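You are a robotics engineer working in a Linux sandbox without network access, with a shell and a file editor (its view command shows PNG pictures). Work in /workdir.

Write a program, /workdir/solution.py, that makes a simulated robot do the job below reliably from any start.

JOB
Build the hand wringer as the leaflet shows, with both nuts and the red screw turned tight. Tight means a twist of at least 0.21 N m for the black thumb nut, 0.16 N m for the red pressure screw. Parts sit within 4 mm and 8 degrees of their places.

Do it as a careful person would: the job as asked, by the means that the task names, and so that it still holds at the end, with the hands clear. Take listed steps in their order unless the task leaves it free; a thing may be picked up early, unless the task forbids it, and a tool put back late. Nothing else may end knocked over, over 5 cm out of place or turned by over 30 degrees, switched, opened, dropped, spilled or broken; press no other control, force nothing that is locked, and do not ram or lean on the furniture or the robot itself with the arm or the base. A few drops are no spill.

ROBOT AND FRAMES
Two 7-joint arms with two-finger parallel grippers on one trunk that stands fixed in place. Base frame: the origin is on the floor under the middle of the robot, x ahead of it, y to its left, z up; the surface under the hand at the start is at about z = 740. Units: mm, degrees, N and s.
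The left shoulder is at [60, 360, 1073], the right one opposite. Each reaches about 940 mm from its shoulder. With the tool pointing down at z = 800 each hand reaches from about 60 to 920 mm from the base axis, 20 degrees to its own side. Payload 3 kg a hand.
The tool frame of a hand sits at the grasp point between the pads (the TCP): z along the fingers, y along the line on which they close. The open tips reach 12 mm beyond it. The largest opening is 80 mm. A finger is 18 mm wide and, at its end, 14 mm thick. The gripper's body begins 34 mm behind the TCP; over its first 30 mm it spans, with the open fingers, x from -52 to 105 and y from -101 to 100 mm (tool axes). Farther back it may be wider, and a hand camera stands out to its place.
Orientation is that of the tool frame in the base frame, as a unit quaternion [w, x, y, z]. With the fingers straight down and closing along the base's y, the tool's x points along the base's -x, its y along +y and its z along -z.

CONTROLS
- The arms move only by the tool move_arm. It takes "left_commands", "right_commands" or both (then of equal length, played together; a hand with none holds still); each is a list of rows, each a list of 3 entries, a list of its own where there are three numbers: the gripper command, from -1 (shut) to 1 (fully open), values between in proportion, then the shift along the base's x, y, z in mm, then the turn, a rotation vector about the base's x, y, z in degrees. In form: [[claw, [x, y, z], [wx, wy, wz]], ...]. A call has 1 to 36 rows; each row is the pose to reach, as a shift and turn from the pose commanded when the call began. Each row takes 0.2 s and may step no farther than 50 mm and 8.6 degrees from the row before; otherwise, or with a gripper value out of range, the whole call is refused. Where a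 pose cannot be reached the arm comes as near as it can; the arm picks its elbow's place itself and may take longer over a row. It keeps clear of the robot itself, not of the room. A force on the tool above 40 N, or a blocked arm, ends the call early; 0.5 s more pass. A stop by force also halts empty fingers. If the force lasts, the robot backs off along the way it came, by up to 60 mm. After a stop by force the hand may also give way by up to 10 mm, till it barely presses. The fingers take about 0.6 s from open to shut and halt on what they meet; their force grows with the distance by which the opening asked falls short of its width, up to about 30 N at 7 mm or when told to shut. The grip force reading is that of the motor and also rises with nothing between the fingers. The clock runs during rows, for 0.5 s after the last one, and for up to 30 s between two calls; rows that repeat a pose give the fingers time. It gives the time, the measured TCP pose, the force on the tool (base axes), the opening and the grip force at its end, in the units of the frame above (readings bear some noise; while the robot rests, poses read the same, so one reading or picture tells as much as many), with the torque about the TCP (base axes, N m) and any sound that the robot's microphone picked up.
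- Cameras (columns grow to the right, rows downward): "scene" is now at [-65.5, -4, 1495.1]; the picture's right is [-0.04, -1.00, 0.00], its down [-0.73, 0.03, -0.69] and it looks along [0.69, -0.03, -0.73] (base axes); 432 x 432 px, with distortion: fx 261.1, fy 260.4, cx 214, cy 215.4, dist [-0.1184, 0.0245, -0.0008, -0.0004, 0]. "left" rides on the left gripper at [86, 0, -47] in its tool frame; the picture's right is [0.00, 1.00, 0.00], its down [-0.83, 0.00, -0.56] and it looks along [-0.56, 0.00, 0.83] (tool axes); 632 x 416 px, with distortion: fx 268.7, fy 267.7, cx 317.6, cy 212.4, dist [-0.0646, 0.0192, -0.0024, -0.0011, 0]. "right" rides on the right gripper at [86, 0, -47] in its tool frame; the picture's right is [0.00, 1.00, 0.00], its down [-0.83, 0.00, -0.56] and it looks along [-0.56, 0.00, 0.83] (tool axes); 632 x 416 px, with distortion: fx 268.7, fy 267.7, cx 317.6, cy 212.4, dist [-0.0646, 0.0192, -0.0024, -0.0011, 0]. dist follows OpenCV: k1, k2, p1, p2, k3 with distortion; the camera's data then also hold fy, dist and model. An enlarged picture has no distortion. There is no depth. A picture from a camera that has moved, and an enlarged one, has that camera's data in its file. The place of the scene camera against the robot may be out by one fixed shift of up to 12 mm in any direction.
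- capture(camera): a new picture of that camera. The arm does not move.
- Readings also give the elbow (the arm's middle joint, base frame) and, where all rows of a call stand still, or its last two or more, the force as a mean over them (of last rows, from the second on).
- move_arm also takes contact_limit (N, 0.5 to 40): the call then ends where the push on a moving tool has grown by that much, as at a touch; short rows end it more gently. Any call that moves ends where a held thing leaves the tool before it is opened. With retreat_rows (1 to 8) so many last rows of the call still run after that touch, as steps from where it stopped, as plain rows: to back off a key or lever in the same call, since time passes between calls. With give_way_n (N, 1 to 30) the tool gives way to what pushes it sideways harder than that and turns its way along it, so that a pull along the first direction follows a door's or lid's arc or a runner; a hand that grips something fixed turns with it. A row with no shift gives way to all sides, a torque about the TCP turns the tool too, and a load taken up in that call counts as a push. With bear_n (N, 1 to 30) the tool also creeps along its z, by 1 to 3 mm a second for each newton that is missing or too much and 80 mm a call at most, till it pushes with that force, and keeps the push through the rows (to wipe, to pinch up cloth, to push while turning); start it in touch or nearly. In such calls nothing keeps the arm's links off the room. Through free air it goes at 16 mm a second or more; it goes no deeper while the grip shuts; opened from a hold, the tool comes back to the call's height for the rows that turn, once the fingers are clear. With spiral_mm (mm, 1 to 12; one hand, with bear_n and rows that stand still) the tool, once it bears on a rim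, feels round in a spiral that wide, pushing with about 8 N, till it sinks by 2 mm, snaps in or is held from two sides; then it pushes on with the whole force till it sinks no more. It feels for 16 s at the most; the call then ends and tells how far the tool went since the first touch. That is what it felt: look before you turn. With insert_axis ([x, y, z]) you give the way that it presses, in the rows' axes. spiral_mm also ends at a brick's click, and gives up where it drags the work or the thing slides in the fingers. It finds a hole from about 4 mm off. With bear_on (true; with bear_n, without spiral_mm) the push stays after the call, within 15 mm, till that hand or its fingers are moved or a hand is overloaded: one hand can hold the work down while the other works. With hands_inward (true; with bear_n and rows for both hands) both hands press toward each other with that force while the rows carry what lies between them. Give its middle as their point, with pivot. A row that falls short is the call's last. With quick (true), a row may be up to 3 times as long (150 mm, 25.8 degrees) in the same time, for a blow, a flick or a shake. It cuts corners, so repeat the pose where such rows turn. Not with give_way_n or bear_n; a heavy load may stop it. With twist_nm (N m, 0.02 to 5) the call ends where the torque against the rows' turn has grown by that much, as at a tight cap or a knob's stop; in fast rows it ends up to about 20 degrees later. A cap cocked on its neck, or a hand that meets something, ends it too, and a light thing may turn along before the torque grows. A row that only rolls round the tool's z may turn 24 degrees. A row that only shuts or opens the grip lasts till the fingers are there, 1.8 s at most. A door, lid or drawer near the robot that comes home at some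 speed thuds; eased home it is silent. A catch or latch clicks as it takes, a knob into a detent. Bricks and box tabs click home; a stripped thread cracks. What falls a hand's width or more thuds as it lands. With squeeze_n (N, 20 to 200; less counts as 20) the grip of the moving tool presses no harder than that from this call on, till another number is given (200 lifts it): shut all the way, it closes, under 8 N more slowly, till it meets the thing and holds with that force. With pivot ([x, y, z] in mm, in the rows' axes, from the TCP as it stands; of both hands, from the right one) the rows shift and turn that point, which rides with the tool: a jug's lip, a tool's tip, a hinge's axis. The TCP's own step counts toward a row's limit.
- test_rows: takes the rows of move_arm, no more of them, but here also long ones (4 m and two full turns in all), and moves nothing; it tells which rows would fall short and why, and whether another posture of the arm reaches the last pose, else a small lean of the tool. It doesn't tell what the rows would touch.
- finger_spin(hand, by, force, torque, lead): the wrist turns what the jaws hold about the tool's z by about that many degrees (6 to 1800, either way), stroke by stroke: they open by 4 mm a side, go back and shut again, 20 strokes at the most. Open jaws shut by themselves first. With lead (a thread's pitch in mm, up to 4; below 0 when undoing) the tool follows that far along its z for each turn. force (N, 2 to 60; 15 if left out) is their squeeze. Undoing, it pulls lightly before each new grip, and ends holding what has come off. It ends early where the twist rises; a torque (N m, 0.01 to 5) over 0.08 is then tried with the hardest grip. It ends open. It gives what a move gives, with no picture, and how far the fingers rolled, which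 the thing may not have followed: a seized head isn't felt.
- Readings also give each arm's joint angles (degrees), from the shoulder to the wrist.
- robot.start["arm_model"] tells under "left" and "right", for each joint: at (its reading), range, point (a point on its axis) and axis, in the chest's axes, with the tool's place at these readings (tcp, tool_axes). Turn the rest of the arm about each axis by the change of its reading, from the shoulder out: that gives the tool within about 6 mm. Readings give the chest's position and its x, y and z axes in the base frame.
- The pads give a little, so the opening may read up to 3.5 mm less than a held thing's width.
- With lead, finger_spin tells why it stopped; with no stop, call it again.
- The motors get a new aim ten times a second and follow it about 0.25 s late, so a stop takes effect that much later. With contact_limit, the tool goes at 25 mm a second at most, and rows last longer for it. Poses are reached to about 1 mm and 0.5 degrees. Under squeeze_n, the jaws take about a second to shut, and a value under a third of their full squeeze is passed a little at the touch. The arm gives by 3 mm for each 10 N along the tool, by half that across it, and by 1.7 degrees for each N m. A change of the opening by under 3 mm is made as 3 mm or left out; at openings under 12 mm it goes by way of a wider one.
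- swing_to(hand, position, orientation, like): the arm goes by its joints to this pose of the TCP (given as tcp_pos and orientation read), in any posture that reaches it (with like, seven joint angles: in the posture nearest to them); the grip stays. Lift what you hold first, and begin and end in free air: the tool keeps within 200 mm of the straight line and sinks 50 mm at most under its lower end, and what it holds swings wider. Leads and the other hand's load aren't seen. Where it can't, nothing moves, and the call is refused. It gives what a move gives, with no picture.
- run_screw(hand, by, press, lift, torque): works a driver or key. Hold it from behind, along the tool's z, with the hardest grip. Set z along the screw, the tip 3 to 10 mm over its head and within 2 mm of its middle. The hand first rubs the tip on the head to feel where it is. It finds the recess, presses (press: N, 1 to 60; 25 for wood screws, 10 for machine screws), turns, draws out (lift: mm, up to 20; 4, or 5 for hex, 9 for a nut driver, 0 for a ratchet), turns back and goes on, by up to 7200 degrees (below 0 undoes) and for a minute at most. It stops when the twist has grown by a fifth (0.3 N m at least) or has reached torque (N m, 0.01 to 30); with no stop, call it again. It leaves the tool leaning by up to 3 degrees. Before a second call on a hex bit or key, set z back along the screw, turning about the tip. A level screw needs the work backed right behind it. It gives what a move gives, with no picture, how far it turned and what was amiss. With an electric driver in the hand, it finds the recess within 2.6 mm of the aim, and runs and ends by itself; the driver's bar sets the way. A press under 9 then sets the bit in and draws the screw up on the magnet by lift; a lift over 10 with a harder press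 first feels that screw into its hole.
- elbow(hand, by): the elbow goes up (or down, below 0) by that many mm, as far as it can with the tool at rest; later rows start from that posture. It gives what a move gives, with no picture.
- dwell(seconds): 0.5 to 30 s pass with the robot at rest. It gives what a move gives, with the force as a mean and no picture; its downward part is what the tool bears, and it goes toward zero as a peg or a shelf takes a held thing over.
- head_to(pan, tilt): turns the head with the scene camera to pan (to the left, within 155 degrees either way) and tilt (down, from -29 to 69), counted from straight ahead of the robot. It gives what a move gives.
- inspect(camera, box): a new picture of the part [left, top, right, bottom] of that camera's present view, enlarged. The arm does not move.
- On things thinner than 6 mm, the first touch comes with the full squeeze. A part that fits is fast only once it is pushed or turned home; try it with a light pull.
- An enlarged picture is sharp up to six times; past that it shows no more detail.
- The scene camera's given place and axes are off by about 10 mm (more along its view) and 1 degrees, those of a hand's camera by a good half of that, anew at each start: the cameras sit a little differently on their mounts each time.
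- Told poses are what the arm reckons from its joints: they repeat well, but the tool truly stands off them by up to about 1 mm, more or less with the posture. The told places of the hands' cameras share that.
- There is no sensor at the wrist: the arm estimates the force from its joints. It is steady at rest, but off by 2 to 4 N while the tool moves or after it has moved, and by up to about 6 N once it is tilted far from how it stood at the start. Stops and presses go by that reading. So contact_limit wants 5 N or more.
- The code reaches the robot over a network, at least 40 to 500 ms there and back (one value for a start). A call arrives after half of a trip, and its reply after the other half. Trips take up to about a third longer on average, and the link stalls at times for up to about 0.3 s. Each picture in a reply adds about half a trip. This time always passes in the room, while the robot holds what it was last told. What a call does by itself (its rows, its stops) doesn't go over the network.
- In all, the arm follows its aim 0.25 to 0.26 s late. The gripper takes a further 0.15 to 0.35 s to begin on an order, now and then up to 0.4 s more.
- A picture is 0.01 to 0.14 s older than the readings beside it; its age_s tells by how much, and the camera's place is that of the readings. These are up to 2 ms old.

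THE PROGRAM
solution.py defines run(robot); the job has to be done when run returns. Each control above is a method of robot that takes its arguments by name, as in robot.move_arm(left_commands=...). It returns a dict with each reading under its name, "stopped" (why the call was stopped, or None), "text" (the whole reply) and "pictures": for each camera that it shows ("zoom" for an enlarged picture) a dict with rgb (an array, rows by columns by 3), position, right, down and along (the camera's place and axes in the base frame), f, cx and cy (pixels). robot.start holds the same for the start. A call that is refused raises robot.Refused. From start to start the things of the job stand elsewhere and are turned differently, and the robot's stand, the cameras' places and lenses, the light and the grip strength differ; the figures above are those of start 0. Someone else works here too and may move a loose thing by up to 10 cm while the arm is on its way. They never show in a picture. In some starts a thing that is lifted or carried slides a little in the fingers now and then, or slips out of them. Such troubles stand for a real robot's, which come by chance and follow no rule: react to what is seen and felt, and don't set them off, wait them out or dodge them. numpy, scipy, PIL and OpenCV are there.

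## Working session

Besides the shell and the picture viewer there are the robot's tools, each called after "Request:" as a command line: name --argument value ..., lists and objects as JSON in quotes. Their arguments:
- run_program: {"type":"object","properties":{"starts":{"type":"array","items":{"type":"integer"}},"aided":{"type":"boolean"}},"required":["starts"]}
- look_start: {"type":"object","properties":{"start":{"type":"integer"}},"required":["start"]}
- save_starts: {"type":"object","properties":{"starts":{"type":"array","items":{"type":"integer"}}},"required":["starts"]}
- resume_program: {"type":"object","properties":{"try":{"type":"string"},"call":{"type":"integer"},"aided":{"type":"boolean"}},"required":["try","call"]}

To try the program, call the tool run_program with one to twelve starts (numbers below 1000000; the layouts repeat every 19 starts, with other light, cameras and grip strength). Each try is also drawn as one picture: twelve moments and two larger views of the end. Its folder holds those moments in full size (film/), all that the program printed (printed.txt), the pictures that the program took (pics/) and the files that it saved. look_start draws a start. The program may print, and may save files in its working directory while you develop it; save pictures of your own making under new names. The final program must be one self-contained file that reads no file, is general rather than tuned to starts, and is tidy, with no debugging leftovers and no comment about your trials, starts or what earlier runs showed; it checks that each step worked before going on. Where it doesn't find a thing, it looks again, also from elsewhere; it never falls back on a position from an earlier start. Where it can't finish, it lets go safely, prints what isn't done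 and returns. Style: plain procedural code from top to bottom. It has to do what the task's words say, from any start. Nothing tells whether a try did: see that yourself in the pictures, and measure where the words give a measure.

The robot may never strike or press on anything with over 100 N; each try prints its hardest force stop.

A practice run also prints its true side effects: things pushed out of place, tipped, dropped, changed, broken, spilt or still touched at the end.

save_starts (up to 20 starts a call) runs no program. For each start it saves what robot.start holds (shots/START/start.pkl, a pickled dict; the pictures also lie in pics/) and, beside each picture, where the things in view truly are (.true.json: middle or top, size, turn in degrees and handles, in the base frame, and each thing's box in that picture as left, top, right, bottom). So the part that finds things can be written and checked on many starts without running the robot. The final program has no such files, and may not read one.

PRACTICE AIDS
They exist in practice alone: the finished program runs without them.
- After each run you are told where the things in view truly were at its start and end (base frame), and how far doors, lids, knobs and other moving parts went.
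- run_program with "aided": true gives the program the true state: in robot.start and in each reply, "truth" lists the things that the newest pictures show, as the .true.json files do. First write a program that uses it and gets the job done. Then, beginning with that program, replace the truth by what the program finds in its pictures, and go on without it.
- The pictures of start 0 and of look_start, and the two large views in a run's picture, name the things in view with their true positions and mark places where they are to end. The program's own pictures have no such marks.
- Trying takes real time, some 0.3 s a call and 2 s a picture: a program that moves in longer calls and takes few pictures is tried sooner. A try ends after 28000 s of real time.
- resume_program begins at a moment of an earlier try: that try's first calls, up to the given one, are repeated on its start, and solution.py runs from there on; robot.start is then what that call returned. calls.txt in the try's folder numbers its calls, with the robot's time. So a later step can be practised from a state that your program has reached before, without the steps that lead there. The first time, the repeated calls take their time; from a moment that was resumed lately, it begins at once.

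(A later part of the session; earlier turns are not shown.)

```bash
cd /workdir; cat src/c_vision.py src/d_search.py
```

```text
# ---------------------------------------------------------------- fitting outlines to pictures

# Mean and spread of log(red / green) and log(blue / green) for each colour, after white balance.
HUES = np.array([(-0.62, -0.25, 0.24, 0.12), (1.05, 0.02, 0.4, 0.14), (0.2, -0.31, 0.07, 0.1), (0.22, -0.7, 0.16, 0.22),
                 (0.0, 0.0, 0.06, 0.05), (-0.055, 0.11, 0.06, 0.06), (-0.05, 0.08, 0.09, 0.08), (-0.27, 0.23, 0.06, 0.06),
                 (0, 0, 9, 9)] + [(-0.02, 0.04, 0.1, 0.1)] * 3)


def hue(rgb):
    logs = np.log(rgb + 8)
    return logs[..., ::2] - logs[..., 1:2]


def likeness(rgb, colour):
    """From 0 to 1: how well pixels match a colour, whatever their brightness."""
    darkness = 8 / (rgb.mean(-1, keepdims=True) + 8)
    wanted = HUES[colour]
    off = (hue(rgb) - wanted[..., :2] * (1 - darkness)) / np.hypot(wanted[..., 2:], 0.2 * darkness)
    return 1 / (1 + (dot(off, off) / 3) ** 3)


def project(picture, points):
    local = (points - picture.pose[:3, 3]) @ picture.pose[:3, :3]
    return local[..., :2] / np.maximum(local[..., 2:], 1) * picture.focal + picture.centre


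def in_picture(picture, pixels, border=4):
    return ((pixels > border) & (pixels < np.array(picture.rgb.shape[1::-1]) - 1 - border)).all(-1)


def sample(image, pixels):
    return cv2.remap(image, pixels.astype(np.float32), None, cv2.INTER_LINEAR, borderMode=cv2.BORDER_REPLICATE)


def outline(picture, body, bodies, most):
    """Points on the edges of a body that the picture should show, with the way across each edge."""
    eye, axes, edges = picture.pose[:3, 3], body.pose[:3, :3], body.shape.edges
    ray = edges[:, :3] - (eye - body.pose[:3, 3]) @ axes
    front_a, front_b = dot(ray, edges[:, 6:9]) < 0, dot(ray, edges[:, 9:12]) < 0
    crease = front_a & front_b & (dot(edges[:, 6:9], edges[:, 9:12]) < 0.5)
    chosen = np.flatnonzero((front_a != front_b) | crease)
    chosen = chosen[in_picture(picture, project(picture, apply(body.pose, edges[chosen, :3])))]
    stride = max(1.0, len(chosen) / most)
    chosen = chosen[np.arange(0, len(chosen) - 0.5, stride).astype(int)]
    edges, crease, piece = edges[chosen], crease[chosen], body.shape.edge_solid[chosen]
    across = np.cross(edges[:, 3:6], unit(ray[chosen]))
    length = edges[:, 12] * stride * norm(across, axis=1)
    across = unit(across) * np.where(dot(across, edges[:, 6:9] + edges[:, 9:12]) < 0, -1, 1)[:, None]
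    cut = edges[:, 13] * np.minimum(dot(across, edges[:, 6:9]), dot(across, edges[:, 9:12])).clip(0)
    cut[dot(edges[:, 6:9], edges[:, 9:12]) > 0.5] = 0
    points, across = apply(body.pose, edges[:, :3]), across @ axes.T
    count = len(points)
    rays = unit(np.vstack([points - 0.3 * across, points + 0.3 * across]) - eye)
    met = cast(eye, rays, [body] + [b for b in bodies if b is not body] + picture.robot)
    colour, behind = met.colour[:count], met.colour[count:]
    own = (met.owner == 0) & (met.piece == np.tile(piece, 2))
    drop = met.depth[count:] - norm(points - eye, axis=1)
    keep = own[:count] & np.where(crease, own[count:] | (colour != behind), (drop > 3) | (colour != behind))
    keep &= (drop > -3) & (colour != MIRROR)
    return Record(points=(points - cut[:, None] * across)[keep], across=across[keep], length=length[keep],
                  index=chosen[keep], colour=colour[keep], behind=behind[keep], hidden=length[met.owner[:count] > 0].sum())


def find_edges(picture, line, reach):
    """Adds to each outline point the three likeliest edges within reach: their offsets in mm and their merits."""
    local = line.across @ picture.pose[:3, :2]
    line.pixel = (line.points - picture.pose[:3, 3]) @ picture.pose[:3, 2] * norm(local, axis=1) / picture.focal
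    level = int(np.clip(np.ceil(np.log2(reach / np.median(line.pixel) / 22)), 0, len(picture.levels) - 1))
    step = 2.0 ** level
    half = int(np.clip(reach / np.median(line.pixel) / step, 3, 40)) + 3
    normal = unit(local) * step
    grid = project(picture, line.points)[:, None] + np.arange(-half, half + 1)[:, None] * normal[:, None]
    sideways = (normal[:, ::-1] * (1, -1))[:, None]
    profile = sum(sample(picture.levels[level], (grid + k * sideways) / step) for k in (-1.5, 0, 1.5)) / 3
    slope = ndimage.gaussian_filter1d(profile, 1.0, axis=1, order=1)
    profile = ndimage.gaussian_filter1d(profile, 0.7, axis=1)
    tint = slope - unit(profile) * dot(slope, unit(profile))[..., None]
    strength = np.sqrt(dot(slope, slope) + 8 * dot(tint, tint))
    before, peak, after = strength[:, 2:-4], strength[:, 3:-3], strength[:, 4:-2]
    inner, outer, colour = profile[:, :-6], profile[:, 6:], line.colour[:, None]
    contrast = (peak / (profile[:, 3:-3].mean(2) + 40) / 0.04) ** 2
    merit = contrast / (1 + contrast) * (peak >= before) * (peak > after) * (0.05 + 0.95 * likeness(inner, colour))
    distinct = norm(HUES[line.colour, :2] - HUES[line.behind, :2], axis=1) > 0.22
    merit *= 1 - 0.9 * likeness(outer, colour) * (distinct & (line.colour != HOLE))[:, None]
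    darker = (line.colour == HOLE) | ((line.colour == BLACK) & np.isin(line.behind, (ROOM, WOOD, WHITE)))
    merit[darker[:, None] & (inner.sum(2) > outer.sum(2))] *= 0.2
    place = np.arange(3 - half, half - 2) + (0.5 * (after - before) / np.maximum(2 * peak - before - after, 1e-6)).clip(-1, 1)
    best = np.argsort(-merit * (1 - 0.4 * (place / half) ** 2), axis=1)[:, :3]
    line.offsets = np.take_along_axis(place, best, 1) * step * line.pixel[:, None]
    line.merits = np.take_along_axis(merit, best, 1)
    line.weight = line.length / np.maximum(4, 10 * line.pixel) * np.where(line.colour == line.behind, 0.25, 1)
    line.noise = np.hypot(0.25, 0.5 * line.pixel)


def leverage(line, axes):
    """How far each outline point moves across its edge for a shift (mm) and a turn (degrees) in these axes."""
    across = line.across @ axes[:3, :3]
    return np.hstack([across, np.radians(np.cross((line.points - axes[:3, 3]) @ axes[:3, :3], across))])


def freedom(things, spread, axes=None):
    """Lets bodies or pictures move together in a fit, by about this spread in the given axes or their own."""
    local = np.eye(4) if axes is None else inverse(things[0].pose) @ axes
    return Record(things=things, spread=np.repeat(spread, 6 // len(spread)), local=local)


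def fit(pictures, targets, bodies, freedoms, reaches, most=400):
    """Moves what is free until the outlines of the targets lie on the edges in the pictures."""
    stiffness = np.concatenate([free.spread for free in freedoms]) ** -2.0
    total = np.zeros(len(stiffness))
    for reach in reaches:
        lines, rows = [], []
        for picture, body in product(pictures, targets):
            line = outline(picture, body, bodies, most)
            if len(line.points) < 5:
                continue
            find_edges(picture, line, reach)
            block = np.zeros((len(line.points), len(freedoms), 6))
            for k, free in enumerate(freedoms):
                for thing in free.things:
                    if thing is body or thing is picture:
                        block[:, k] = leverage(line, thing.pose @ free.local) * (1 if thing is body else -1)
            lines.append(line)
            rows.append(block.reshape(len(block), -1))
        if not lines:
            break
        rows = np.vstack(rows)
        offsets, merits, weight, noise = (np.concatenate([getattr(line, name) for line in lines])
                                          for name in ('offsets', 'merits', 'weight', 'noise'))
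        change = np.zeros(len(total))
        for share in (0.6, 0.6, 0.45, 0.35, 0.25, 0.2, 0.15, 0.15):
            width = np.hypot(noise, share * reach)[:, None]
            belief = merits ** 2 * np.exp(-0.5 * ((offsets - (rows @ change)[:, None]) / width) ** 2)
            belief *= (weight / np.hypot(noise, 0.1 * reach) ** 2 / (belief.sum(1) + 0.15))[:, None]
            change = np.linalg.solve((rows.T * belief.sum(1)) @ rows + np.diag(stiffness),
                                     rows.T @ dot(belief, offsets) - stiffness * total)
        total += change
        for free, part in zip(freedoms, change.reshape(-1, 6)):
            for thing in free.things:
                thing.pose = thing.pose @ free.local @ twist(part) @ inverse(free.local)


def support(pictures, body, bodies):
    """The share of a body's outline that the pictures confirm, in the direction where it is least."""
    seen, expected = np.zeros((3, 3)), np.zeros((3, 3))
    for picture in pictures:
        line = outline(picture, body, bodies, 500)
        if len(line.points) >= 5:
            find_edges(picture, line, 2)
            found = (line.merits * (np.abs(line.offsets) < 2.5 * line.noise[:, None])).max(1)
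            seen += (line.across.T * line.weight * np.minimum(1, 2 * found)) @ line.across
            expected += (line.across.T * line.weight) @ line.across
    if np.trace(expected) < 2:
        return 0.0
    return linalg.eigvalsh(seen + 0.03 * np.trace(seen) * np.eye(3), expected + 0.03 * np.trace(expected) * np.eye(3))[0]


def camera_pose(data):
    pose = shift(*data['position'])
    pose[:3, :3] = Rotation.from_matrix(np.column_stack([data['right'], data['down'], data['along']])).as_matrix()
    return pose


def make_picture(data, mount, gain, robot):
    levels = [data['rgb'].astype(np.float32) * np.float32(gain)]
    for _ in range(3):
        levels.append(cv2.pyrDown(levels[-1]))
    return Record(rgb=levels[0], levels=levels, told=camera_pose(data), pose=camera_pose(data) @ mount,
                  focal=data['f'], centre=np.array([data['cx'], data['cy']]), robot=robot)


# ---------------------------------------------------------------- searching for a thing

CELL = 2.0


def top_view(form, rest):
    """The colours of a shape that lies this way up, seen from above, one pixel to a cell."""
    half = int(norm(form.high - form.low) / 2 / CELL) + 6
    body = Record(shape=form, pose=rest @ shift(*-form.middle))
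    image = np.full((2 * half + 1, 2 * half + 1), ROOM, np.uint8)
    for piece in sorted(form.solids, key=lambda s: apply(body.pose, s.corners)[:, 2].max()):
        pixels = (apply(body.pose, piece.corners)[:, :2] / CELL + half) * 16
        cv2.fillConvexPoly(image, cv2.convexHull(pixels.round().astype(np.int32)), int(piece.colour), shift=4)
    return image


def edge_field(image, softness):
    """Two channels that hold the doubled direction of the edges, as long as the edges are strong."""
    image = image.reshape(*image.shape[:2], -1)
    gy, gx = (ndimage.gaussian_filter(image, (0.7, 0.7, 0), order=order) for order in ((1, 0, 0), (0, 1, 0)))
    return np.dstack([dot(gx, gx) - dot(gy, gy), 2 * dot(gx, gy)]) / (dot(gx, gx) + dot(gy, gy) + softness ** 2)[..., None]


def guesses(pictures, form, rest, centre, radius, floor, count):
    """The likeliest poses, with their scores, of a shape that lies this way up on a floor near a centre."""
    view = top_view(form, rest)
    half = len(view) // 2
    lying = rest @ shift(*-form.middle)
    heights = apply(lying, form.corners)[:, 2]
    main = apply(lying, form.solids[0].corners)[:, 2]
    level = floor - heights.min() + 0.3 * main.min() + 0.7 * main.max()
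    steps = np.arange(-int(radius / CELL) - half, int(radius / CELL) + half + 1) * CELL
    grid = np.dstack([*np.meshgrid(centre[0] + steps, centre[1] + steps), np.full((len(steps),) * 2, level)])
    shares = np.bincount(view.ravel())[:HOLE]
    colours = np.argsort(-shares)[:2]
    ground, views = np.zeros((len(steps), len(steps), 4), np.float32), np.zeros((len(steps), len(steps), 1), np.float32)
    for picture in pictures:
        pixels = project(picture, grid)
        zoom = int(np.clip(np.log2(CELL * picture.focal / norm(picture.pose[:3, 3] - grid.mean((0, 1)))), 0, 3))
        rgb = sample(picture.levels[zoom], pixels / 2 ** zoom)
        shown = in_picture(picture, pixels)[..., None]
        ground += shown * np.dstack([likeness(rgb, colour) for colour in colours] + [edge_field(np.log(rgb + 25), 0.07)])
        views += shown
    ground /= np.maximum(views, 1)
    inside = (view != ROOM).astype(np.float32)
    ring = cv2.dilate(inside, np.ones((11, 11))) - cv2.dilate(inside, np.ones((5, 5)))
    rim = cv2.GaussianBlur(edge_field(inside, 0.2), (0, 0), 0.8)
    layers = [((view == c) / max(shares[c], 1) - 0.5 * ring / ring.sum()) * shares[c] ** 0.5 / (shares[colours] ** 0.5).sum()
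              for c in colours]
    template = np.dstack(layers + [rim / norm(rim, axis=2).sum()]).astype(np.float32)
    best = np.full((len(steps) - 2 * half,) * 2, -9.0)
    yaws = np.zeros(best.shape)
    for yaw in np.arange(0, 360, 3 if half > 40 else 15):
        turned = cv2.warpAffine(template, cv2.getRotationMatrix2D((half, half), -float(yaw), 1), view.shape)
        turned[..., 2:] = turned[..., 2:] @ turn(2 * yaw * Z)[:2, :2].T
        score = cv2.matchTemplate(ground, turned, cv2.TM_CCORR)
        yaws[score > best] = yaw
        best = np.maximum(best, score)
    peaks = sorted(np.argwhere(best == ndimage.maximum_filter(best, 13)), key=lambda at: -best[tuple(at)])[:count]
    return [(best[row, column], shift(*grid[row + half, column + half, :2], floor - heights.min())
             @ turn(yaws[row, column] * Z) @ lying) for row, column in peaks]


def overlap(body, others):
    """The share of a body that would lie inside other bodies."""
    points = body.shape.edges[::len(body.shape.edges) // 100 + 1, :3]
    points = apply(body.pose, 0.8 * points + 0.2 * body.shape.middle)
    inside = np.zeros(len(points), bool)
    for other in others:
        planes = other.shape.planes @ inverse(other.pose)
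        inside |= np.maximum.reduceat(points @ planes[:, :3].T + planes[:, 3], other.shape.starts, axis=1).min(1) < 0
    return inside.mean()


def search(pictures, part, others, centre, radius, floor):
    """The best pose for a part near a centre, and its support."""
    found = [guess for rest in part.rests for guess in guesses(pictures, part.shape, rest, centre, radius, floor, 6)]
    trials = [Record(shape=part.shape, pose=pose) for _, pose in sorted(found, key=lambda guess: -guess[0])]
    best = 0.0, None
    for trial in [trial for trial in trials if overlap(trial, others) < 0.25][:3 + 2 * len(part.rests)]:
        fit(pictures, [trial], others, [freedom([trial], (6, 12))], (10, 7, 4, 2.5, 1.5), 250)
        score = support(pictures, trial, others) - overlap(trial, others)
        if score > best[0]:
            best = score, trial.pose
    return best
```

```bash
cd /workdir; cat src/e_motion.py src/f_parts.py src/g_survey.py
```

```text
# ---------------------------------------------------------------- reach and clearance

DOWN = turn(180 * Y)
MARGINS = (1.5, 3, 6, 11, 18)


class Unfinished(Exception):
    """The job cannot go on."""


def posture(arm, tools):
    """For a stack of tool poses, with the elbow up: the forearm's poses and the strain, infinite if out of reach."""
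    along = tools[:, :3, 2]
    flange = tools[:, :3, 3] - 207 * along
    forearm = unit(unit(flange - arm.shoulder) - 0.6 * Z)
    for _ in range(5):
        ahead = unit(forearm - along * dot(forearm, along)[:, None])
        wrist = flange - 88 * ahead
        span, line = norm(wrist - arm.shoulder, axis=1), unit(wrist - arm.shoulder)
        bend = np.arccos(np.clip((span ** 2 + 392.8 ** 2 - 326.6 ** 2) / (2 * 392.8 * span), -1, 1)) + np.radians(12.1)
        forearm = np.cos(bend)[:, None] * line - np.sin(bend)[:, None] * unit(Z - line * line[:, 2:])
    hinge = np.cross(ahead, along)
    roll = np.degrees(np.arctan2(-arm.side * dot(tools[:, :3, 0], hinge), -dot(tools[:, :3, 0], ahead)))
    roll = (roll + 225) % 360 - 225
    lean = angle(hinge, np.cross(Z, line))
    able = (span > 270) & (span < 704) & (angle(forearm, along) > 20) & (lean < 80) & (roll > -200) & (roll < 108)
    poses = np.tile(np.eye(4), (len(tools), 1, 1))
    poses[:, :3] = np.stack([-forearm, -arm.side * hinge, arm.side * np.cross(forearm, hinge), wrist], axis=2)
    return poses, np.where(able, (span - 660).clip(0) / 30 + lean / 60 + np.abs(roll + 45) / 400, np.inf)


def hand_bodies(arm, tool, opening):
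    fingers = [Record(shape=FINGER, pose=tool @ turn(a * Z) @ shift(y=opening / 2)) for a in (0, 180)]
    return fingers + [Record(shape=PALM, pose=tool), Record(shape=FOREARM, pose=posture(arm, tool[None])[0][0])]


def known(job, *without):
    return [body for body in job.bodies if body.pose is not None and not any(body is other for other in without)]


def terrain(job, *without):
    """Height maps of the table with all things on it, 1 mm to a cell, widened by each of the margins."""
    origin = job.frame.pose[:2, 3] - (550, 800)
    heights = np.full((1600, 1100), job.frame.pose[2, 3] - BOARD_HEIGHT, np.float32)
    pieces = [apply(body.pose, piece.corners) for body in known(job, *without) for piece in body.shape.solids]
    for points in sorted(pieces, key=lambda points: points[:, 2].max()):
        footprint = cv2.convexHull((points[:, :2] - origin).round().astype(np.int32))
        cv2.fillConvexPoly(heights, footprint, float(points[:, 2].max()))
    discs = [cv2.getStructuringElement(cv2.MORPH_ELLIPSE, (2 * int(margin) + 1,) * 2) for margin in MARGINS]
    return Record(origin=origin, maps=np.dstack([cv2.dilate(heights, disc) for disc in discs]))


def headroom(land, poses, points):
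    """For each pose and each margin: how far the lowest of the points stays above the height map."""
    world = np.float32(poses[:, :3, :3]) @ np.float32(points.T) + np.float32(poses[:, :3, 3:])
    column = (world[:, 0] - land.origin[0] + 0.5).astype(int).clip(0, land.maps.shape[1] - 1)
    row = (world[:, 1] - land.origin[1] + 0.5).astype(int).clip(0, land.maps.shape[0] - 1)
    return (world[:, 2, :, None] - land.maps[row, column]).min(1)


def stance_cost(land, arm, tools, openings=None):
    """How awkward each tool pose is for the arm; infinite if out of reach or in collision. Without openings
    the fingers are left out."""
    forearms, cost = posture(arm, tools)
    tilt = angle(tools[:, :3, 2], -Z)
    cost = np.where(tilt < 72, cost + tilt / 25, np.inf)
    able = np.flatnonzero(np.isfinite(cost))
    for some in np.array_split(able, len(able) // 300 + 1):
        clear = headroom(land, tools[some], PALM_SKIN)[:, 1:] > MARGINS[1:]
        clear &= headroom(land, forearms[some], FOREARM_SKIN)[:, -1:] > 8
        for side in (0, 180) if openings is not None else ():
            fingers = tools[some] @ turn(side * Z)
            fingers[:, :3, 3] += fingers[:, :3, 1] * openings[some, None] / 2
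            clear &= headroom(land, fingers, FINGER_SKIN)[:, :-1] > 1
        cost[some] += np.array([np.inf, 4, 1.5, 0.4, 0])[clear.sum(1)]
    return cost


def between(arm, start, goal, step):
    """Tool poses from start to goal, turning the way round that the wrist allows."""
    ends = []
    for pose in (start, goal):
        lean = swing(-Z, pose[:3, 2])
        yaw = arm.side * turn_vector(turn(-lean) @ pose @ DOWN)[2]
        ends.append(np.r_[pose[:3, 3], lean, arm.side * ((yaw + 245) % 360 - 245)])
    change = ends[1] - ends[0]
    count = int(max(norm(change[:3]) / step, (norm(change[3:6]) + abs(change[6])) / 8)) + 1
    stops = [ends[0] + change * k / count for k in range(1, count + 1)]
    return [shift(*stop[:3]) @ turn(stop[3:6]) @ turn(stop[6] * Z) @ DOWN for stop in stops]


def route(land, arm, start, goal, load=None):
    """Tool poses up from start, across at the lowest clear height and down to goal; None if there is no way.
    The load is what the hand holds, as points in the tool frame."""
    fingers = [apply(turn(a * Z) @ shift(y=y), FINGER.corners) for a in (0, 180) for y in (10, 40)]
    points = np.vstack([PALM_SKIN, *fingers] + ([] if load is None else [load]))
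    step = 45 if load is None else 32
    for height in np.arange(min(start[2, 3], goal[2, 3]), 1200, 12):
        a, b = (shift(z=max(0, height - pose[2, 3])) @ pose for pose in (start, goal))
        across = np.array([a] + between(arm, a, b, 18))
        forearms, strain = posture(arm, across)
        if min(headroom(land, across, points)[:, -1].min(), headroom(land, forearms, FOREARM_SKIN)[:, -1].min()) > 14:
            if np.isfinite(strain[1:]).all():
                legs = [between(arm, c, d, step) for c, d in ((start, a), (a, b), (b, goal)) if not np.allclose(c, d)]
                return sum(legs, []) + [goal]
    return None


# ---------------------------------------------------------------- moving

def order(job, control, **arguments):
    reply = getattr(job.robot, control)(**arguments)
    job.reading.update(reply)
    return reply


def tool_pose(job, arm):
    pose = shift(*job.reading[arm.name + '_tcp_pos'])
    pose[:3, :3] = Rotation.from_quat(np.roll(job.reading[arm.name + '_orientation'], -1)).as_matrix()
    return pose


def gap(job, arm):
    return job.reading[arm.name + '_opening']


def drive(job, arm, poses, **options):
    """Takes the tool through the poses; tells whether it got through without a stop."""
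    for first in range(0, len(poses), 20):
        some = poses[first:first + 20]
        rows = [[float(arm.opening) / 40 - 1, (pose[:3, 3] - arm.aim[:3, 3]).tolist(),
                 turn_vector(pose @ inverse(arm.aim)).tolist()] for pose in some]
        stopped = order(job, 'move_arm', **{arm.name + '_commands': rows}, **options)['stopped']
        reached = tool_pose(job, arm)
        if stopped or norm(reached[:3, 3] - some[-1][:3, 3]) > 8:
            arm.aim = reached
            return False
        arm.aim = some[-1]
    return True


def slide(job, arm, goal, step, **options):
    return drive(job, arm, between(arm, arm.aim, goal, step), **options)


def set_fingers(job, arm, opening):
    arm.opening = min(opening, 80)
    drive(job, arm, [arm.aim])


def travel(job, arm, goal, held=None, load=None):
    """Takes the tool over everything to a goal in free air, with the other arm out of the way."""
    other = job.arms[arm is job.arms[0]]
    if goal is not arm.park and norm(other.aim[:3, 3] - other.park[:3, 3]) > 30:
        travel(job, other, other.park)
    poses = route(terrain(job, held), arm, arm.aim, goal, load)
    return poses is not None and drive(job, arm, poses)


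# ---------------------------------------------------------------- taking pictures

def photograph(job, camera, points, border=15):
    """An enlarged picture of the points with a border (mm) round them; None if they are out of view."""
    lens = camera.lens
    carrier = np.eye(4) if camera.arm is None else tool_pose(job, camera.arm)
    local = apply(inverse(carrier @ camera.place @ camera.mount), points)
    flat = (local[:, :2] / local[:, 2:].clip(40)).clip(-1.4, 1.4)
    square = dot(flat, flat)[:, None]
    pixels = flat * (1 + lens['dist'][0] * square + lens['dist'][1] * square ** 2) * lens['f'] + (lens['cx'], lens['cy'])
    size = np.array(lens['rgb'].shape[1::-1])
    border = border * lens['f'] / local[:, 2:].clip(40)
    low, high = (pixels - border).min(0).clip(0, size), (pixels + border).max(0).clip(0, size)
    half = size * max(((high - low) / size).max(), 1 / 6) / 2
    centre = ((low + high) / 2).clip(half, size - half)
    window = np.r_[centre - half, centre + half].round().astype(int).tolist()
    data = order(job, 'inspect', camera=camera.name, box=window)['pictures']['zoom']
    robot = [body for arm in job.arms for body in hand_bodies(arm, tool_pose(job, arm), gap(job, arm))]
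    return make_picture(data, camera.mount, camera.gain, robot)


def viewpoint(arm, target, distance, heading, slant):
    """The tool pose that points the hand camera at a target, along a heading and so far off the vertical."""
    place = arm.camera.place
    pose = turn(heading * Z) @ turn((angle(place[:3, 2], Z) - slant) * Y) @ DOWN
    return shift(*(target - apply(pose @ place, distance * Z))) @ pose


def balance_white(job, camera, pictures):
    """Sets the camera's gains so that the board shows its known blue."""
    spots = apply(job.frame.pose, list(product(range(-110, 111, 8), range(-430, 431, 8), [0])))
    spots = [(picture, project(picture, spots)) for picture in pictures]
    hues = np.vstack([hue(sample(picture.rgb, at[None])[0][in_picture(picture, at)]) for picture, at in spots])
    wanted = found = 0.9 * HUES[BLUE, :2]
    for width in (0.12, 0.1, 0.06, 0.04, 0.03):
        found = np.average(hues, axis=0, weights=np.exp(-dot(hues - found, hues - found) / width ** 2) + 1e-12)
    gain = np.float32(np.insert(np.exp((wanted - found) / 0.9), 1, 1))
    camera.gain = camera.gain * gain
    for picture in pictures:
        for level in picture.levels:
            level *= gain


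# ---------------------------------------------------------------- how each part lies, is held and goes in

UPRIGHT, HALF_TURN = np.eye(4), turn(180 * Z)
ALL_ROUND = [turn(a * Z) for a in range(0, 360, 15)]


def grips(bases, width, tilts, depths, cost=0.0):
    """Ways to hold a part. Each base is a tool pose in the part's frame, which is then tilted about the line
    on which the fingers close and drawn back by a depth; the first depth is the best."""
    return [Record(pose=base @ turn(tilt * Y) @ shift(z=-depth), width=width, opening=width + 2 * play,
                   cost=cost + abs(depth - depths[0]) / 3 + norm(base[:2, 3]) / 15 + (play < 5))
            for base, tilt, depth, play in product(bases, tilts, depths, (7, 4))]


def across(height, places=(0, 15, -15, 30, -30), rolls=(0,)):
    """Bases for holding a long part from above, the fingers closing across it."""
    return [shift(0, y, height) @ turn(roll * Y) @ turn(yaw * Z) @ DOWN for y, roll, yaw in product(places, rolls, (90, -90))]


def kit():
    """The parts in the leaflet's order. rests: the ways up that a part can lie. alike: turns that leave it as it is.
    seats: its places in the frame. turns: how else it may sit there. stages: heights over the seat at which it is
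    lined up. drop: how far above the seat it is let go. release: how much the fingers then open."""
    flat = dict(rests=[UPRIGHT], alike=[UPRIGHT], turns=[UPRIGHT, HALF_TURN], axis=None, drop=0, release=12)
    round_ = dict(flat, rests=[UPRIGHT, turn(90 * Y)], alike=ALL_ROUND, turns=ALL_ROUND, axis=Z)
    steep = [*range(-50, 51, 10), -65, 65, -80, 80, -90, 90]
    slight = (0, 12, -12)
    return [
        Record(name='drip gutter', shape=gutter_shape(), seats=[shift(z=11)], stages=[16], **flat,
               grips=grips(across(24), 56, slight, (-4, 0))),
        Record(name='crank roller', shape=roller_shape(True), seats=[shift(z=78)], stages=[135],
               **dict(flat, rests=[turn(78 * Y), turn(-78 * Y)], turns=[turn(a * Y) for a in range(-80, 81, 10)]),
               grips=grips(across(0, (0, -15, -30), [0, 5, -5, *range(-102, 103, 12)]), 42, [0], (3,))),
        Record(name='apron board', shape=apron_shape(), seats=[shift(62, 0, 85), shift(-62, 0, 85)], stages=[21],
               **dict(flat, release=5), grips=grips(across(9), 49.7, slight, (2.5, 5))),
        Record(name='plain roller', shape=roller_shape(False), seats=[shift(z=120)], stages=[93], **dict(flat, axis=Y),
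               grips=grips(across(0, rolls=(0, 10, -10, 20, -20)), 42, slight, (3,))),
        Record(name='bearing block', shape=block_shape(), seats=[shift(0, y, 125.5) for y in (-127, 127)],
               stages=[104, 74], **dict(flat, rests=[UPRIGHT, turn(90 * X), turn(90 * Y), turn(140 * X), turn(180 * X)],
                                        alike=[UPRIGHT, HALF_TURN], drop=22),
               grips=grips([shift(z=15) @ DOWN], 13.4, (0, 7.5, -7.5), (7,))
               + grips([shift(z=11) @ turn(90 * Z) @ DOWN], 41.6, range(-180, 180, 15), (5, 8), 2)),
        Record(name='red spring', shape=spring_shape(), seats=[shift(0, y, 145.5) for y in (-127, 127)],
               stages=[58, 14], **dict(round_, turns=[UPRIGHT, HALF_TURN], drop=2,
                                       alike=ALL_ROUND + [pose @ shift(z=24) @ turn(180 * Y) for pose in ALL_ROUND]),
               grips=grips([shift(z=15) @ DOWN], 21.5, (0, 8, -8, 14, -14), (8,))
               + grips([shift(z=13) @ DOWN], 21.5, steep, (5, 8), 1)),
        Record(name='pressure beam', shape=beam_shape(), seats=[shift(z=169.5)], stages=[60, 31], **flat,
               grips=grips(across(13), 42, slight, (-2, 1))),
        Record(name='top bar', shape=bar_shape(), seats=[shift(z=196)], stages=[32], **flat,
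               grips=grips(across(16), 59, slight, (-4, -1))),
        Record(name='thumb nut', shape=nut_shape(), seats=[shift(22.3 * end, 127 * end, 212) for end in (1, -1)],
               stages=[15], **dict(round_, drop=5),
               grips=grips([shift(z=9.5) @ DOWN], 27.5, steep, (5, 8))),
        Record(name='pressure screw', shape=screw_shape(), seats=[shift(z=183.5)], stages=[40],
               **dict(round_, rests=[turn(a * Y) for a in (0, 72, 90, 135, 180)], drop=8),
               grips=grips([shift(z=55) @ DOWN], 39, range(-135, 136, 15), (3, 7)))]


# ---------------------------------------------------------------- getting to know the table

def set_up(robot):
    job = Record(robot=robot, reading=dict(robot.start), arms=[], done=[])
    pictures = robot.start['pictures']
    job.scene = Record(name='scene', arm=None, lens=pictures['scene'], place=None, mount=np.eye(4), gain=(0.98, 1, 1.1))
    for name, side in (('left', 1), ('right', -1)):
        arm = Record(name=name, side=side, shoulder=np.array([60, 360 * side, 1073]), opening=80,
                     park=shift(400, 480 * side, 1100) @ turn(-60 * side * Z) @ DOWN)
        arm.aim = tool_pose(job, arm)
        arm.camera = Record(name=name, arm=arm, lens=pictures[name], mount=np.eye(4), gain=job.scene.gain,
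                            place=inverse(arm.aim) @ camera_pose(pictures[name]))
        job.arms.append(arm)
    job.frame, job.board = Record(shape=frame_shape(), pose=None), Record(shape=board_shape(), pose=None)
    job.holder = Record(name='screw holder', shape=holder_shape(), rests=[UPRIGHT], axis=None, pose=None, seat=None)
    job.parts = [Record(**vars(kind), pose=None, seat=None) for kind in kit() for _ in kind.seats]
    job.bodies = [job.frame, job.board, job.holder] + job.parts
    return job


def turn_head(job, pan, tilt):
    order(job, 'head_to', pan=float(pan), tilt=float(tilt))
    job.scene.place = camera_pose(order(job, 'capture', camera='scene')['pictures']['scene'])


def find_frame(job):
    """Finds the frame roughly with the scene camera and turns the head to it."""
    frame, floor = job.frame, 740 + BOARD_HEIGHT
    for pan in (0, 30, -30):
        turn_head(job, pan, 47)
        centre = apply(turn(pan * Z), (590, 0, floor))
        picture = photograph(job, job.scene, centre[None], 420)
        best = 0.4, None
        for _, pose in guesses([picture], shape(frame.shape.solids[:2]), UPRIGHT, centre, 300, floor + 4, 3):
            frame.pose = pose
            fit([picture], [frame], [], [freedom([frame], (15, 15, 10, 1, 1, 3))], (14, 9, 5, 3))
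            score = support([picture], frame, [])
            if score > best[0]:
                best = score, frame.pose
        frame.pose = best[1]
        if frame.pose is not None:
            balance_white(job, job.scene, [picture])
            label = frame.shape.solids[1].corners * (1, 0.8, 1) * 0.5 + frame.shape.solids[1].corners.mean(0) * 0.5
            frame.pose = max((frame.pose, frame.pose @ HALF_TURN),
                             key=lambda pose: sample(picture.rgb, project(picture, apply(pose, label))[None])[..., 0].sum())
            frame.pose = job.board.pose = shift(*frame.pose[:2, 3], floor) @ turn(turn_vector(frame.pose)[2] * Z)
            return
    raise Unfinished('the frame was not found')


def survey_side(job, arm):
    """Pictures of the arm's half of the board and of the frame, from several sides."""
    side, pictures = arm.side, []
    half = apply(job.frame.pose, job.board.shape.middle) + 340 * side * Y
    top = apply(job.frame.pose, (-40, 0, 90))
    for target, distance, heading, slant in ((half, 400, 0, 28), (half, 400, -90, 15), (half, 380, -170, 20),
                                             (top, 380, -150, 35), (top, 360, -70, 45), (top, 380, 15, 30)):
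        if travel(job, arm, viewpoint(arm, target, distance, heading * side, slant)):
            pictures.append(photograph(job, arm.camera, target[None], 260 if target is half else 170))
    if len(pictures) < 4:
        raise Unfinished('the table could not be looked over')
    return pictures


def calibrate(job, views):
    """Finds the frame exactly, and how each camera truly sits on its mount."""
    frame, board = job.frame, job.board
    for arm, pictures in zip(job.arms, views):
        balance_white(job, arm.camera, pictures)
        fit(pictures, [frame], [frame, board], [freedom([frame, board], (15, 15, 1, 0.05, 0.05, 2)), freedom(pictures, (8, 0.7))],
            (30, 18, 10, 6, 3))
    everything = sum(views, [])
    fit(everything, [frame, board], [frame, board], [freedom([frame, board], (5, 5, 1, 0.05, 0.05, 1))]
        + [freedom(pictures, (4, 0.4)) for pictures in views] + [freedom([p], (0.4, 0.06)) for p in everything], (3, 2, 1.5))
    for arm, pictures in zip(job.arms, views):
        errors = np.array([inverse(picture.told) @ picture.pose for picture in pictures])
        arm.camera.mount = twist(np.r_[errors[:, :3, 3].mean(0), turn_vector(errors).mean(0)])


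def calibrate_scene(job):
    pictures = [photograph(job, job.scene, corners(body), 40) for body in (job.frame, job.board)]
    fit(pictures, [job.frame], known(job), [freedom(pictures, (10, 1))], (40, 25, 14, 8))
    fit(pictures, [job.frame, job.board], known(job), [freedom(pictures, (10, 1))], (8, 5, 3, 2))
    job.scene.mount = inverse(pictures[0].told) @ pictures[0].pose
```

```bash
cd /workdir; cat dev/hook.py dev/e7.py dev/mk.py dev/lib.py dev/sets.py; ls dev; for s in 0 1 3 5; do echo == $s; cat runs/015_start$s/log.txt | tail -8; done
```

```text
# ---- development hooks (not part of the final program)
import pickle as _pk, time as _time, traceback as _tb, io as _io
np.set_printoptions(precision=2,suppress=True,linewidth=200)
_J={}
def log(*a):
    with open(_J.get('logfile','log.txt'),'a') as f: print('%6.1f #%d'%(_J.get('t',0),_J.get('n',0)),*a,file=f)
def vec(T): return None if T is None else np.r_[T[:3,3],turn_vector(T)].round(2)
class _Rec:
    def __init__(s,r):
        s.r=r; s.start=r.start; s.Refused=r.Refused; s.f=None
        if not hasattr(r,'replaying'): s.f=open('rec.pkl','wb'); s.dump('start',{},r.start)
    def dump(s,n,k,r):
        if s.f is None: return
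        r=dict(r); r['pictures']={c:dict(p,rgb=cv2.imencode('.png',p['rgb'],[cv2.IMWRITE_PNG_COMPRESSION,1])[1] if n=='start' else None) for c,p in r.get('pictures',{}).items()}
        _pk.dump((n,k,r),s.f); s.f.flush()
    def __getattr__(s,n):
        def f(**k):
            r=getattr(s.r,n)(**k); s.dump(n,k,r); _J['n']=_J.get('n',0)+1; _J['t']=r.get('time_s',_J.get('t',0))
            if 'truth' in r: _J['truth']=r['truth']
            if n in('move_arm','finger_spin'):
                h=k.get('hand') or ('left' if 'left_commands' in k else 'right')
                if r['stopped'] or n=='finger_spin' or norm(r[h+'_contact_force'])>9: log('   ',n,h,r[h+'_tcp_pos'],'F',r[h+'_contact_force'],'o',r[h+'_opening'],r.get('fingers rolled',''),(r['stopped'] or '')[:150])
            return r
        return f
def _wrap(name,after):
    if name not in globals(): return
    g=globals()[name]
    def f(*a,**k):
        t=_time.process_time(); r=g(*a,**k); _J['dt']=round(_time.process_time()-t,1); after(r,*a,**k); return r
    globals()[name]=f
def rel(T): return None if T is None else vec(inverse(_J['job'].frame.pose)@T).round(1)
_wrap('set_up',lambda r,*a:_J.update(job=r))
_wrap('find_frame',lambda r,job:log('frame',vec(job.frame.pose),job.scene.gain,_J['dt']))
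_wrap('calibrate',lambda r,job,v:log('calibrated',vec(job.frame.pose),*[(vec(a.camera.mount),a.camera.gain) for a in job.arms],_J['dt']))
_wrap('calibrate_scene',lambda r,job:log('scene',vec(job.scene.mount),_J['dt']))
_wrap('travel',lambda r,job,arm,goal,*a,**k:r or log('TRAVEL FAILED',arm.name,vec(goal),vec(arm.aim)))
#MORE
_run=run
def run(robot):
    try: _run(_Rec(robot))
    except EOFError: raise
    except Exception: log(_tb.format_exc()); print(_tb.format_exc()[-600:])
    log('end cpu',_time.process_time())
def run(robot):
    job=set_up(robot)
    for arm in job.arms: slide(job,arm,arm.park,45)
    find_frame(job)
    job.leaflet=Record(shape=shape([box((170,500),(-800,800),(0,260),ROOM)]),pose=job.frame.pose); job.bodies.append(job.leaflet)
    views=[survey_side(job,arm) for arm in job.arms]
    calibrate(job,views)
    arm=job.arms[1]
    for y in (-220,-400):
        travel(job,arm,viewpoint(arm,apply(job.frame.pose,(230,y,120)),400,0,55)); photograph(job,arm.camera,apply(job.frame.pose,[(230,y,120)]),400)
    travel(job,arm,arm.park)
    calibrate_scene(job)
import glob,sys,os
s=''.join(open(f).read() for f in sorted(glob.glob('/workdir/src/*.py')))
for f in sys.argv[1:]:
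    if f!='clean': s+=open(f).read()
if 'clean' not in sys.argv:
    s+=open('/workdir/dev/hook.py').read().replace('#MORE',open('/workdir/dev/hook2.py').read() if os.path.exists('/workdir/dev/hook2.py') else '')
open('/workdir/solution.py','w').write(s.rstrip()+'\n'); compile(s,'s','exec'); print(len(s.split('\n')),'lines')
import sys,glob,json,pickle,time
for f in sorted(glob.glob('/workdir/src/*.py')): exec(compile(open(f).read(),f,'exec'))
np.set_printoptions(precision=2,suppress=True,linewidth=160)
def pinhole(d):
    d=dict(d)
    if 'dist' in d:
        K=np.array([[d['f'],0,d['cx']],[0,d['fy'],d['cy']],[0,0,1]]); K2=K.copy(); K2[1,1]=d['f']
        d['rgb']=cv2.undistort(d['rgb'],K,np.array(d['dist']),None,K2)
    return d
def loadpic(f):
    c=json.load(open(f[:-4]+'.json')); c['rgb']=cv2.imread(f)[:,:,::-1].copy(); return pinhole(c)
CAMT=np.eye(4); CAMT[:3,:3]=np.array([[0,1,0],[-0.8271,0,-0.562],[-0.562,0,0.8271]]).T; CAMT[:3,3]=86,0,-47
def handb(T,w): return [Record(shape=FINGER,pose=T@turn(a*Z)@shift(y=w/2)) for a in (0,180)]+[Record(shape=PALM,pose=T)]
def mk(d,hand=True,mount=np.eye(4),gain=(1,1,1)):
    p=make_picture(pinhole(d),mount,gain,[])
    if hand: p.robot=handb(p.told@inverse(CAMT),80)
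    return p
def draw(p,targets,bodies,sc=1.0):
    im=cv2.resize((255*(p.rgb.clip(0,255)/255)**0.7).astype(np.uint8),None,fx=sc,fy=sc,interpolation=cv2.INTER_CUBIC)
    for b in targets:
        l=outline(p,b,bodies,900)
        if len(l.points)<5: continue
        find_edges(p,l,2); ok=(l.merits*(abs(l.offsets)<2.5*l.noise[:,None])).max(1)>0.3
        for u,o in zip((project(p,l.points)+.5)*sc-.5,ok):
            x,y=int(round(u[0])),int(round(u[1]))
            if 0<=y<im.shape[0] and 0<=x<im.shape[1]: im[y,x]=(255,255,0) if o else (255,0,255)
    return im
def mont(ims,cols,out='/tmp/a.png'):
    h=max(i.shape[0] for i in ims); w=max(i.shape[1] for i in ims); M=np.zeros((h*((len(ims)+cols-1)//cols),w*cols,3),np.uint8)
    for k,i in enumerate(ims): M[k//cols*h:k//cols*h+i.shape[0],k%cols*w:k%cols*w+i.shape[1]]=i
    cv2.imwrite(out,M[:,:,::-1])
def vec(T): return np.r_[T[:3,3],turn_vector(T)]
exec(open('/workdir/dev/lib.py').read())
NAMES={'drip gutter':'gutter','crank roller':'crank','plain roller':'roller','bearing block':'block','red spring':'spring','apron board':'apron','black pressure beam':'beam','green top bar':'bar','black thumb nut':'nut','red pressure screw':'screw','screw holder':'holder'}
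SH=dict(frame=frame_shape(),board=board_shape(),gutter=gutter_shape(),crank=roller_shape(1),roller=roller_shape(0),block=block_shape(),spring=spring_shape(),apron=apron_shape(),beam=beam_shape(),bar=bar_shape(),nut=nut_shape(),screw=screw_shape(),holder=holder_shape())
def truth_of(s):
    t=json.load(open(f'/workdir/shots/{s%19}/pics/000_scene.true.json'))
    return t if isinstance(t,list) else [v for v in t.values() if isinstance(v,list)][0]
def bodies_of(tr):
    cr=[t for t in tr if t['name']=='crank roller'][0]; F=shift(cr['centre'][0]+171,cr['centre'][1]+22,749)
    B=[Record(name='frame',shape=SH['frame'],pose=F),Record(name='board',shape=SH['board'],pose=F.copy())]
    for t in tr:
        n=NAMES.get(t['name'])
        if n is None: continue
        if n=='crank': T=F@shift(-150,15,21)@turn(78*Y)
        elif t['tilt']>5: continue
        else: T=shift(*t['centre'])@turn((t['yaw']+90)*Z)@shift(*-SH[n].middle)
        B.append(Record(name=n,shape=SH[n],pose=T))
    return B
def sets(which=(4,9,14,16,11,7)):
    out=[]
    for run,s in (('004_start1',1),('005_start5',5)):
        he=np.load(f'/workdir/runs/{run}/he.npy')
        P=[mk(loadpic(f),mount=twist(he)) for f in sorted(glob.glob(f'/workdir/runs/{run}/pics/*.png')) if '000_' not in f]
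        out.append((run,P,bodies_of(truth_of(s))))
    for s in which:
        F,D=pickle.load(open(f'/workdir/runs/014_start{s}/data.pkl','rb'))
        for h in ('left','right'):
            P=[mk(d['pic']) for d in D if d['tag'] in('cal','surveyz','survey') and d['cam']==h]; B=bodies_of(truth_of(s))
            fit(P[2:],B[:1],B,[freedom(P,(8,0.7))],(30,15,8,4,2)); out.append((f'{s}{h}',P,B))
    return out
def groups(P):
    G=[]
    for p in P:
        if G and norm(G[-1][0].told[:3,3]-p.told[:3,3])<2: G[-1].append(p)
        else: G.append([p])
    return G
def frees(P,B): return [freedom([b],(2,2,.3,.2,.2 if b.name!='crank' else 2,20 if b.name=='screw' else 1) if b.name!='board' else (.3,.05)) for b in B]+[freedom(P,(3,0.3))]+[freedom(g,(.4,.06)) for g in groups(P)]+[freedom([p],(.1,.02)) for p in P]
ba.py
base0.py
base1.py
e1.py
e2.py
e3.py
e4.py
e5.py
e6.py
e7.py
hook.py
lib.py
m1.py
m2.py
mk.py
sets.py
t1.py
t2.py
t3.py
t4.py
t5.py
t6.py
== 0
   5.6 #5 frame [524.51  25.44 749.     0.     0.    -0.12] [1.02 1.   1.04] 3.2
  52.9 #30 calibrated [514.88   0.38 747.77  -0.05   0.02   0.04] (array([ 3.21, -0.1 , -3.64, -0.21, -0.38, -0.44]), array([0.98, 1.  , 1.07])) (array([-0.32,  0.83,  6.74,  0.05, -0.27, -0.04]), array([0.97, 1.  , 1.03])) 1.2
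  61.8 #37 scene [19.96  9.96 18.34 -1.14  0.26 -0.41] 0.2
  61.8 #37 end cpu 8.902148919
== 1
   5.9 #5 frame [512.15   0.97 749.     0.     0.    -0.74] [0.93 1.   1.1 ] 2.9
  54.1 #30 calibrated [515.36  -0.03 747.79  -0.02  -0.02   0.02] (array([ 3.78, -1.35,  2.65,  0.24, -0.26,  0.25]), array([0.97, 1.  , 1.09])) (array([ 6.49, -0.56,  5.86,  0.68,  0.2 , -0.49]), array([0.89, 1.  , 1.15])) 1.3
  63.7 #37 scene [ 4.09  7.65 18.2  -0.26 -0.28 -0.81] 0.2
  63.7 #37 end cpu 8.751859256
== 3
   6.2 #5 frame [614.4    7.45 749.     0.     0.     0.01] [0.89 1.   1.19] 3.0
  57.1 #30 calibrated [615.26   0.92 748.48   0.06  -0.04   0.04] (array([ -1.9 ,   2.71, -10.32,  -0.43,  -0.53,  -0.05]), array([0.99, 1.  , 1.1 ])) (array([-0.25, -0.53, -0.23,  0.59,  0.06, -0.1 ]), array([0.94, 1.  , 1.13])) 1.3
  67.0 #37 scene [-5.97  6.31 12.18 -0.15  0.69 -0.62] 0.2
  67.0 #37 end cpu 8.791992804
== 5
   6.0 #5 frame [502.38  13.2  749.     0.     0.    -0.38] [0.99 1.   1.11] 2.9
  56.4 #30 calibrated [515.35   0.19 748.61   0.03  -0.01   0.06] (array([ 3.96, -1.72, -2.68, -0.39,  0.68, -0.01]), array([1.  , 1.  , 1.19])) (array([ -6.35,  -0.23, -14.38,  -0.04,   0.28,   0.04]), array([1.  , 1.  , 1.09])) 1.2
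  66.3 #37 scene [ 4.5  -2.36 17.74 -0.    0.43 -0.78] 0.2
  66.3 #37 end cpu 8.578808116
```

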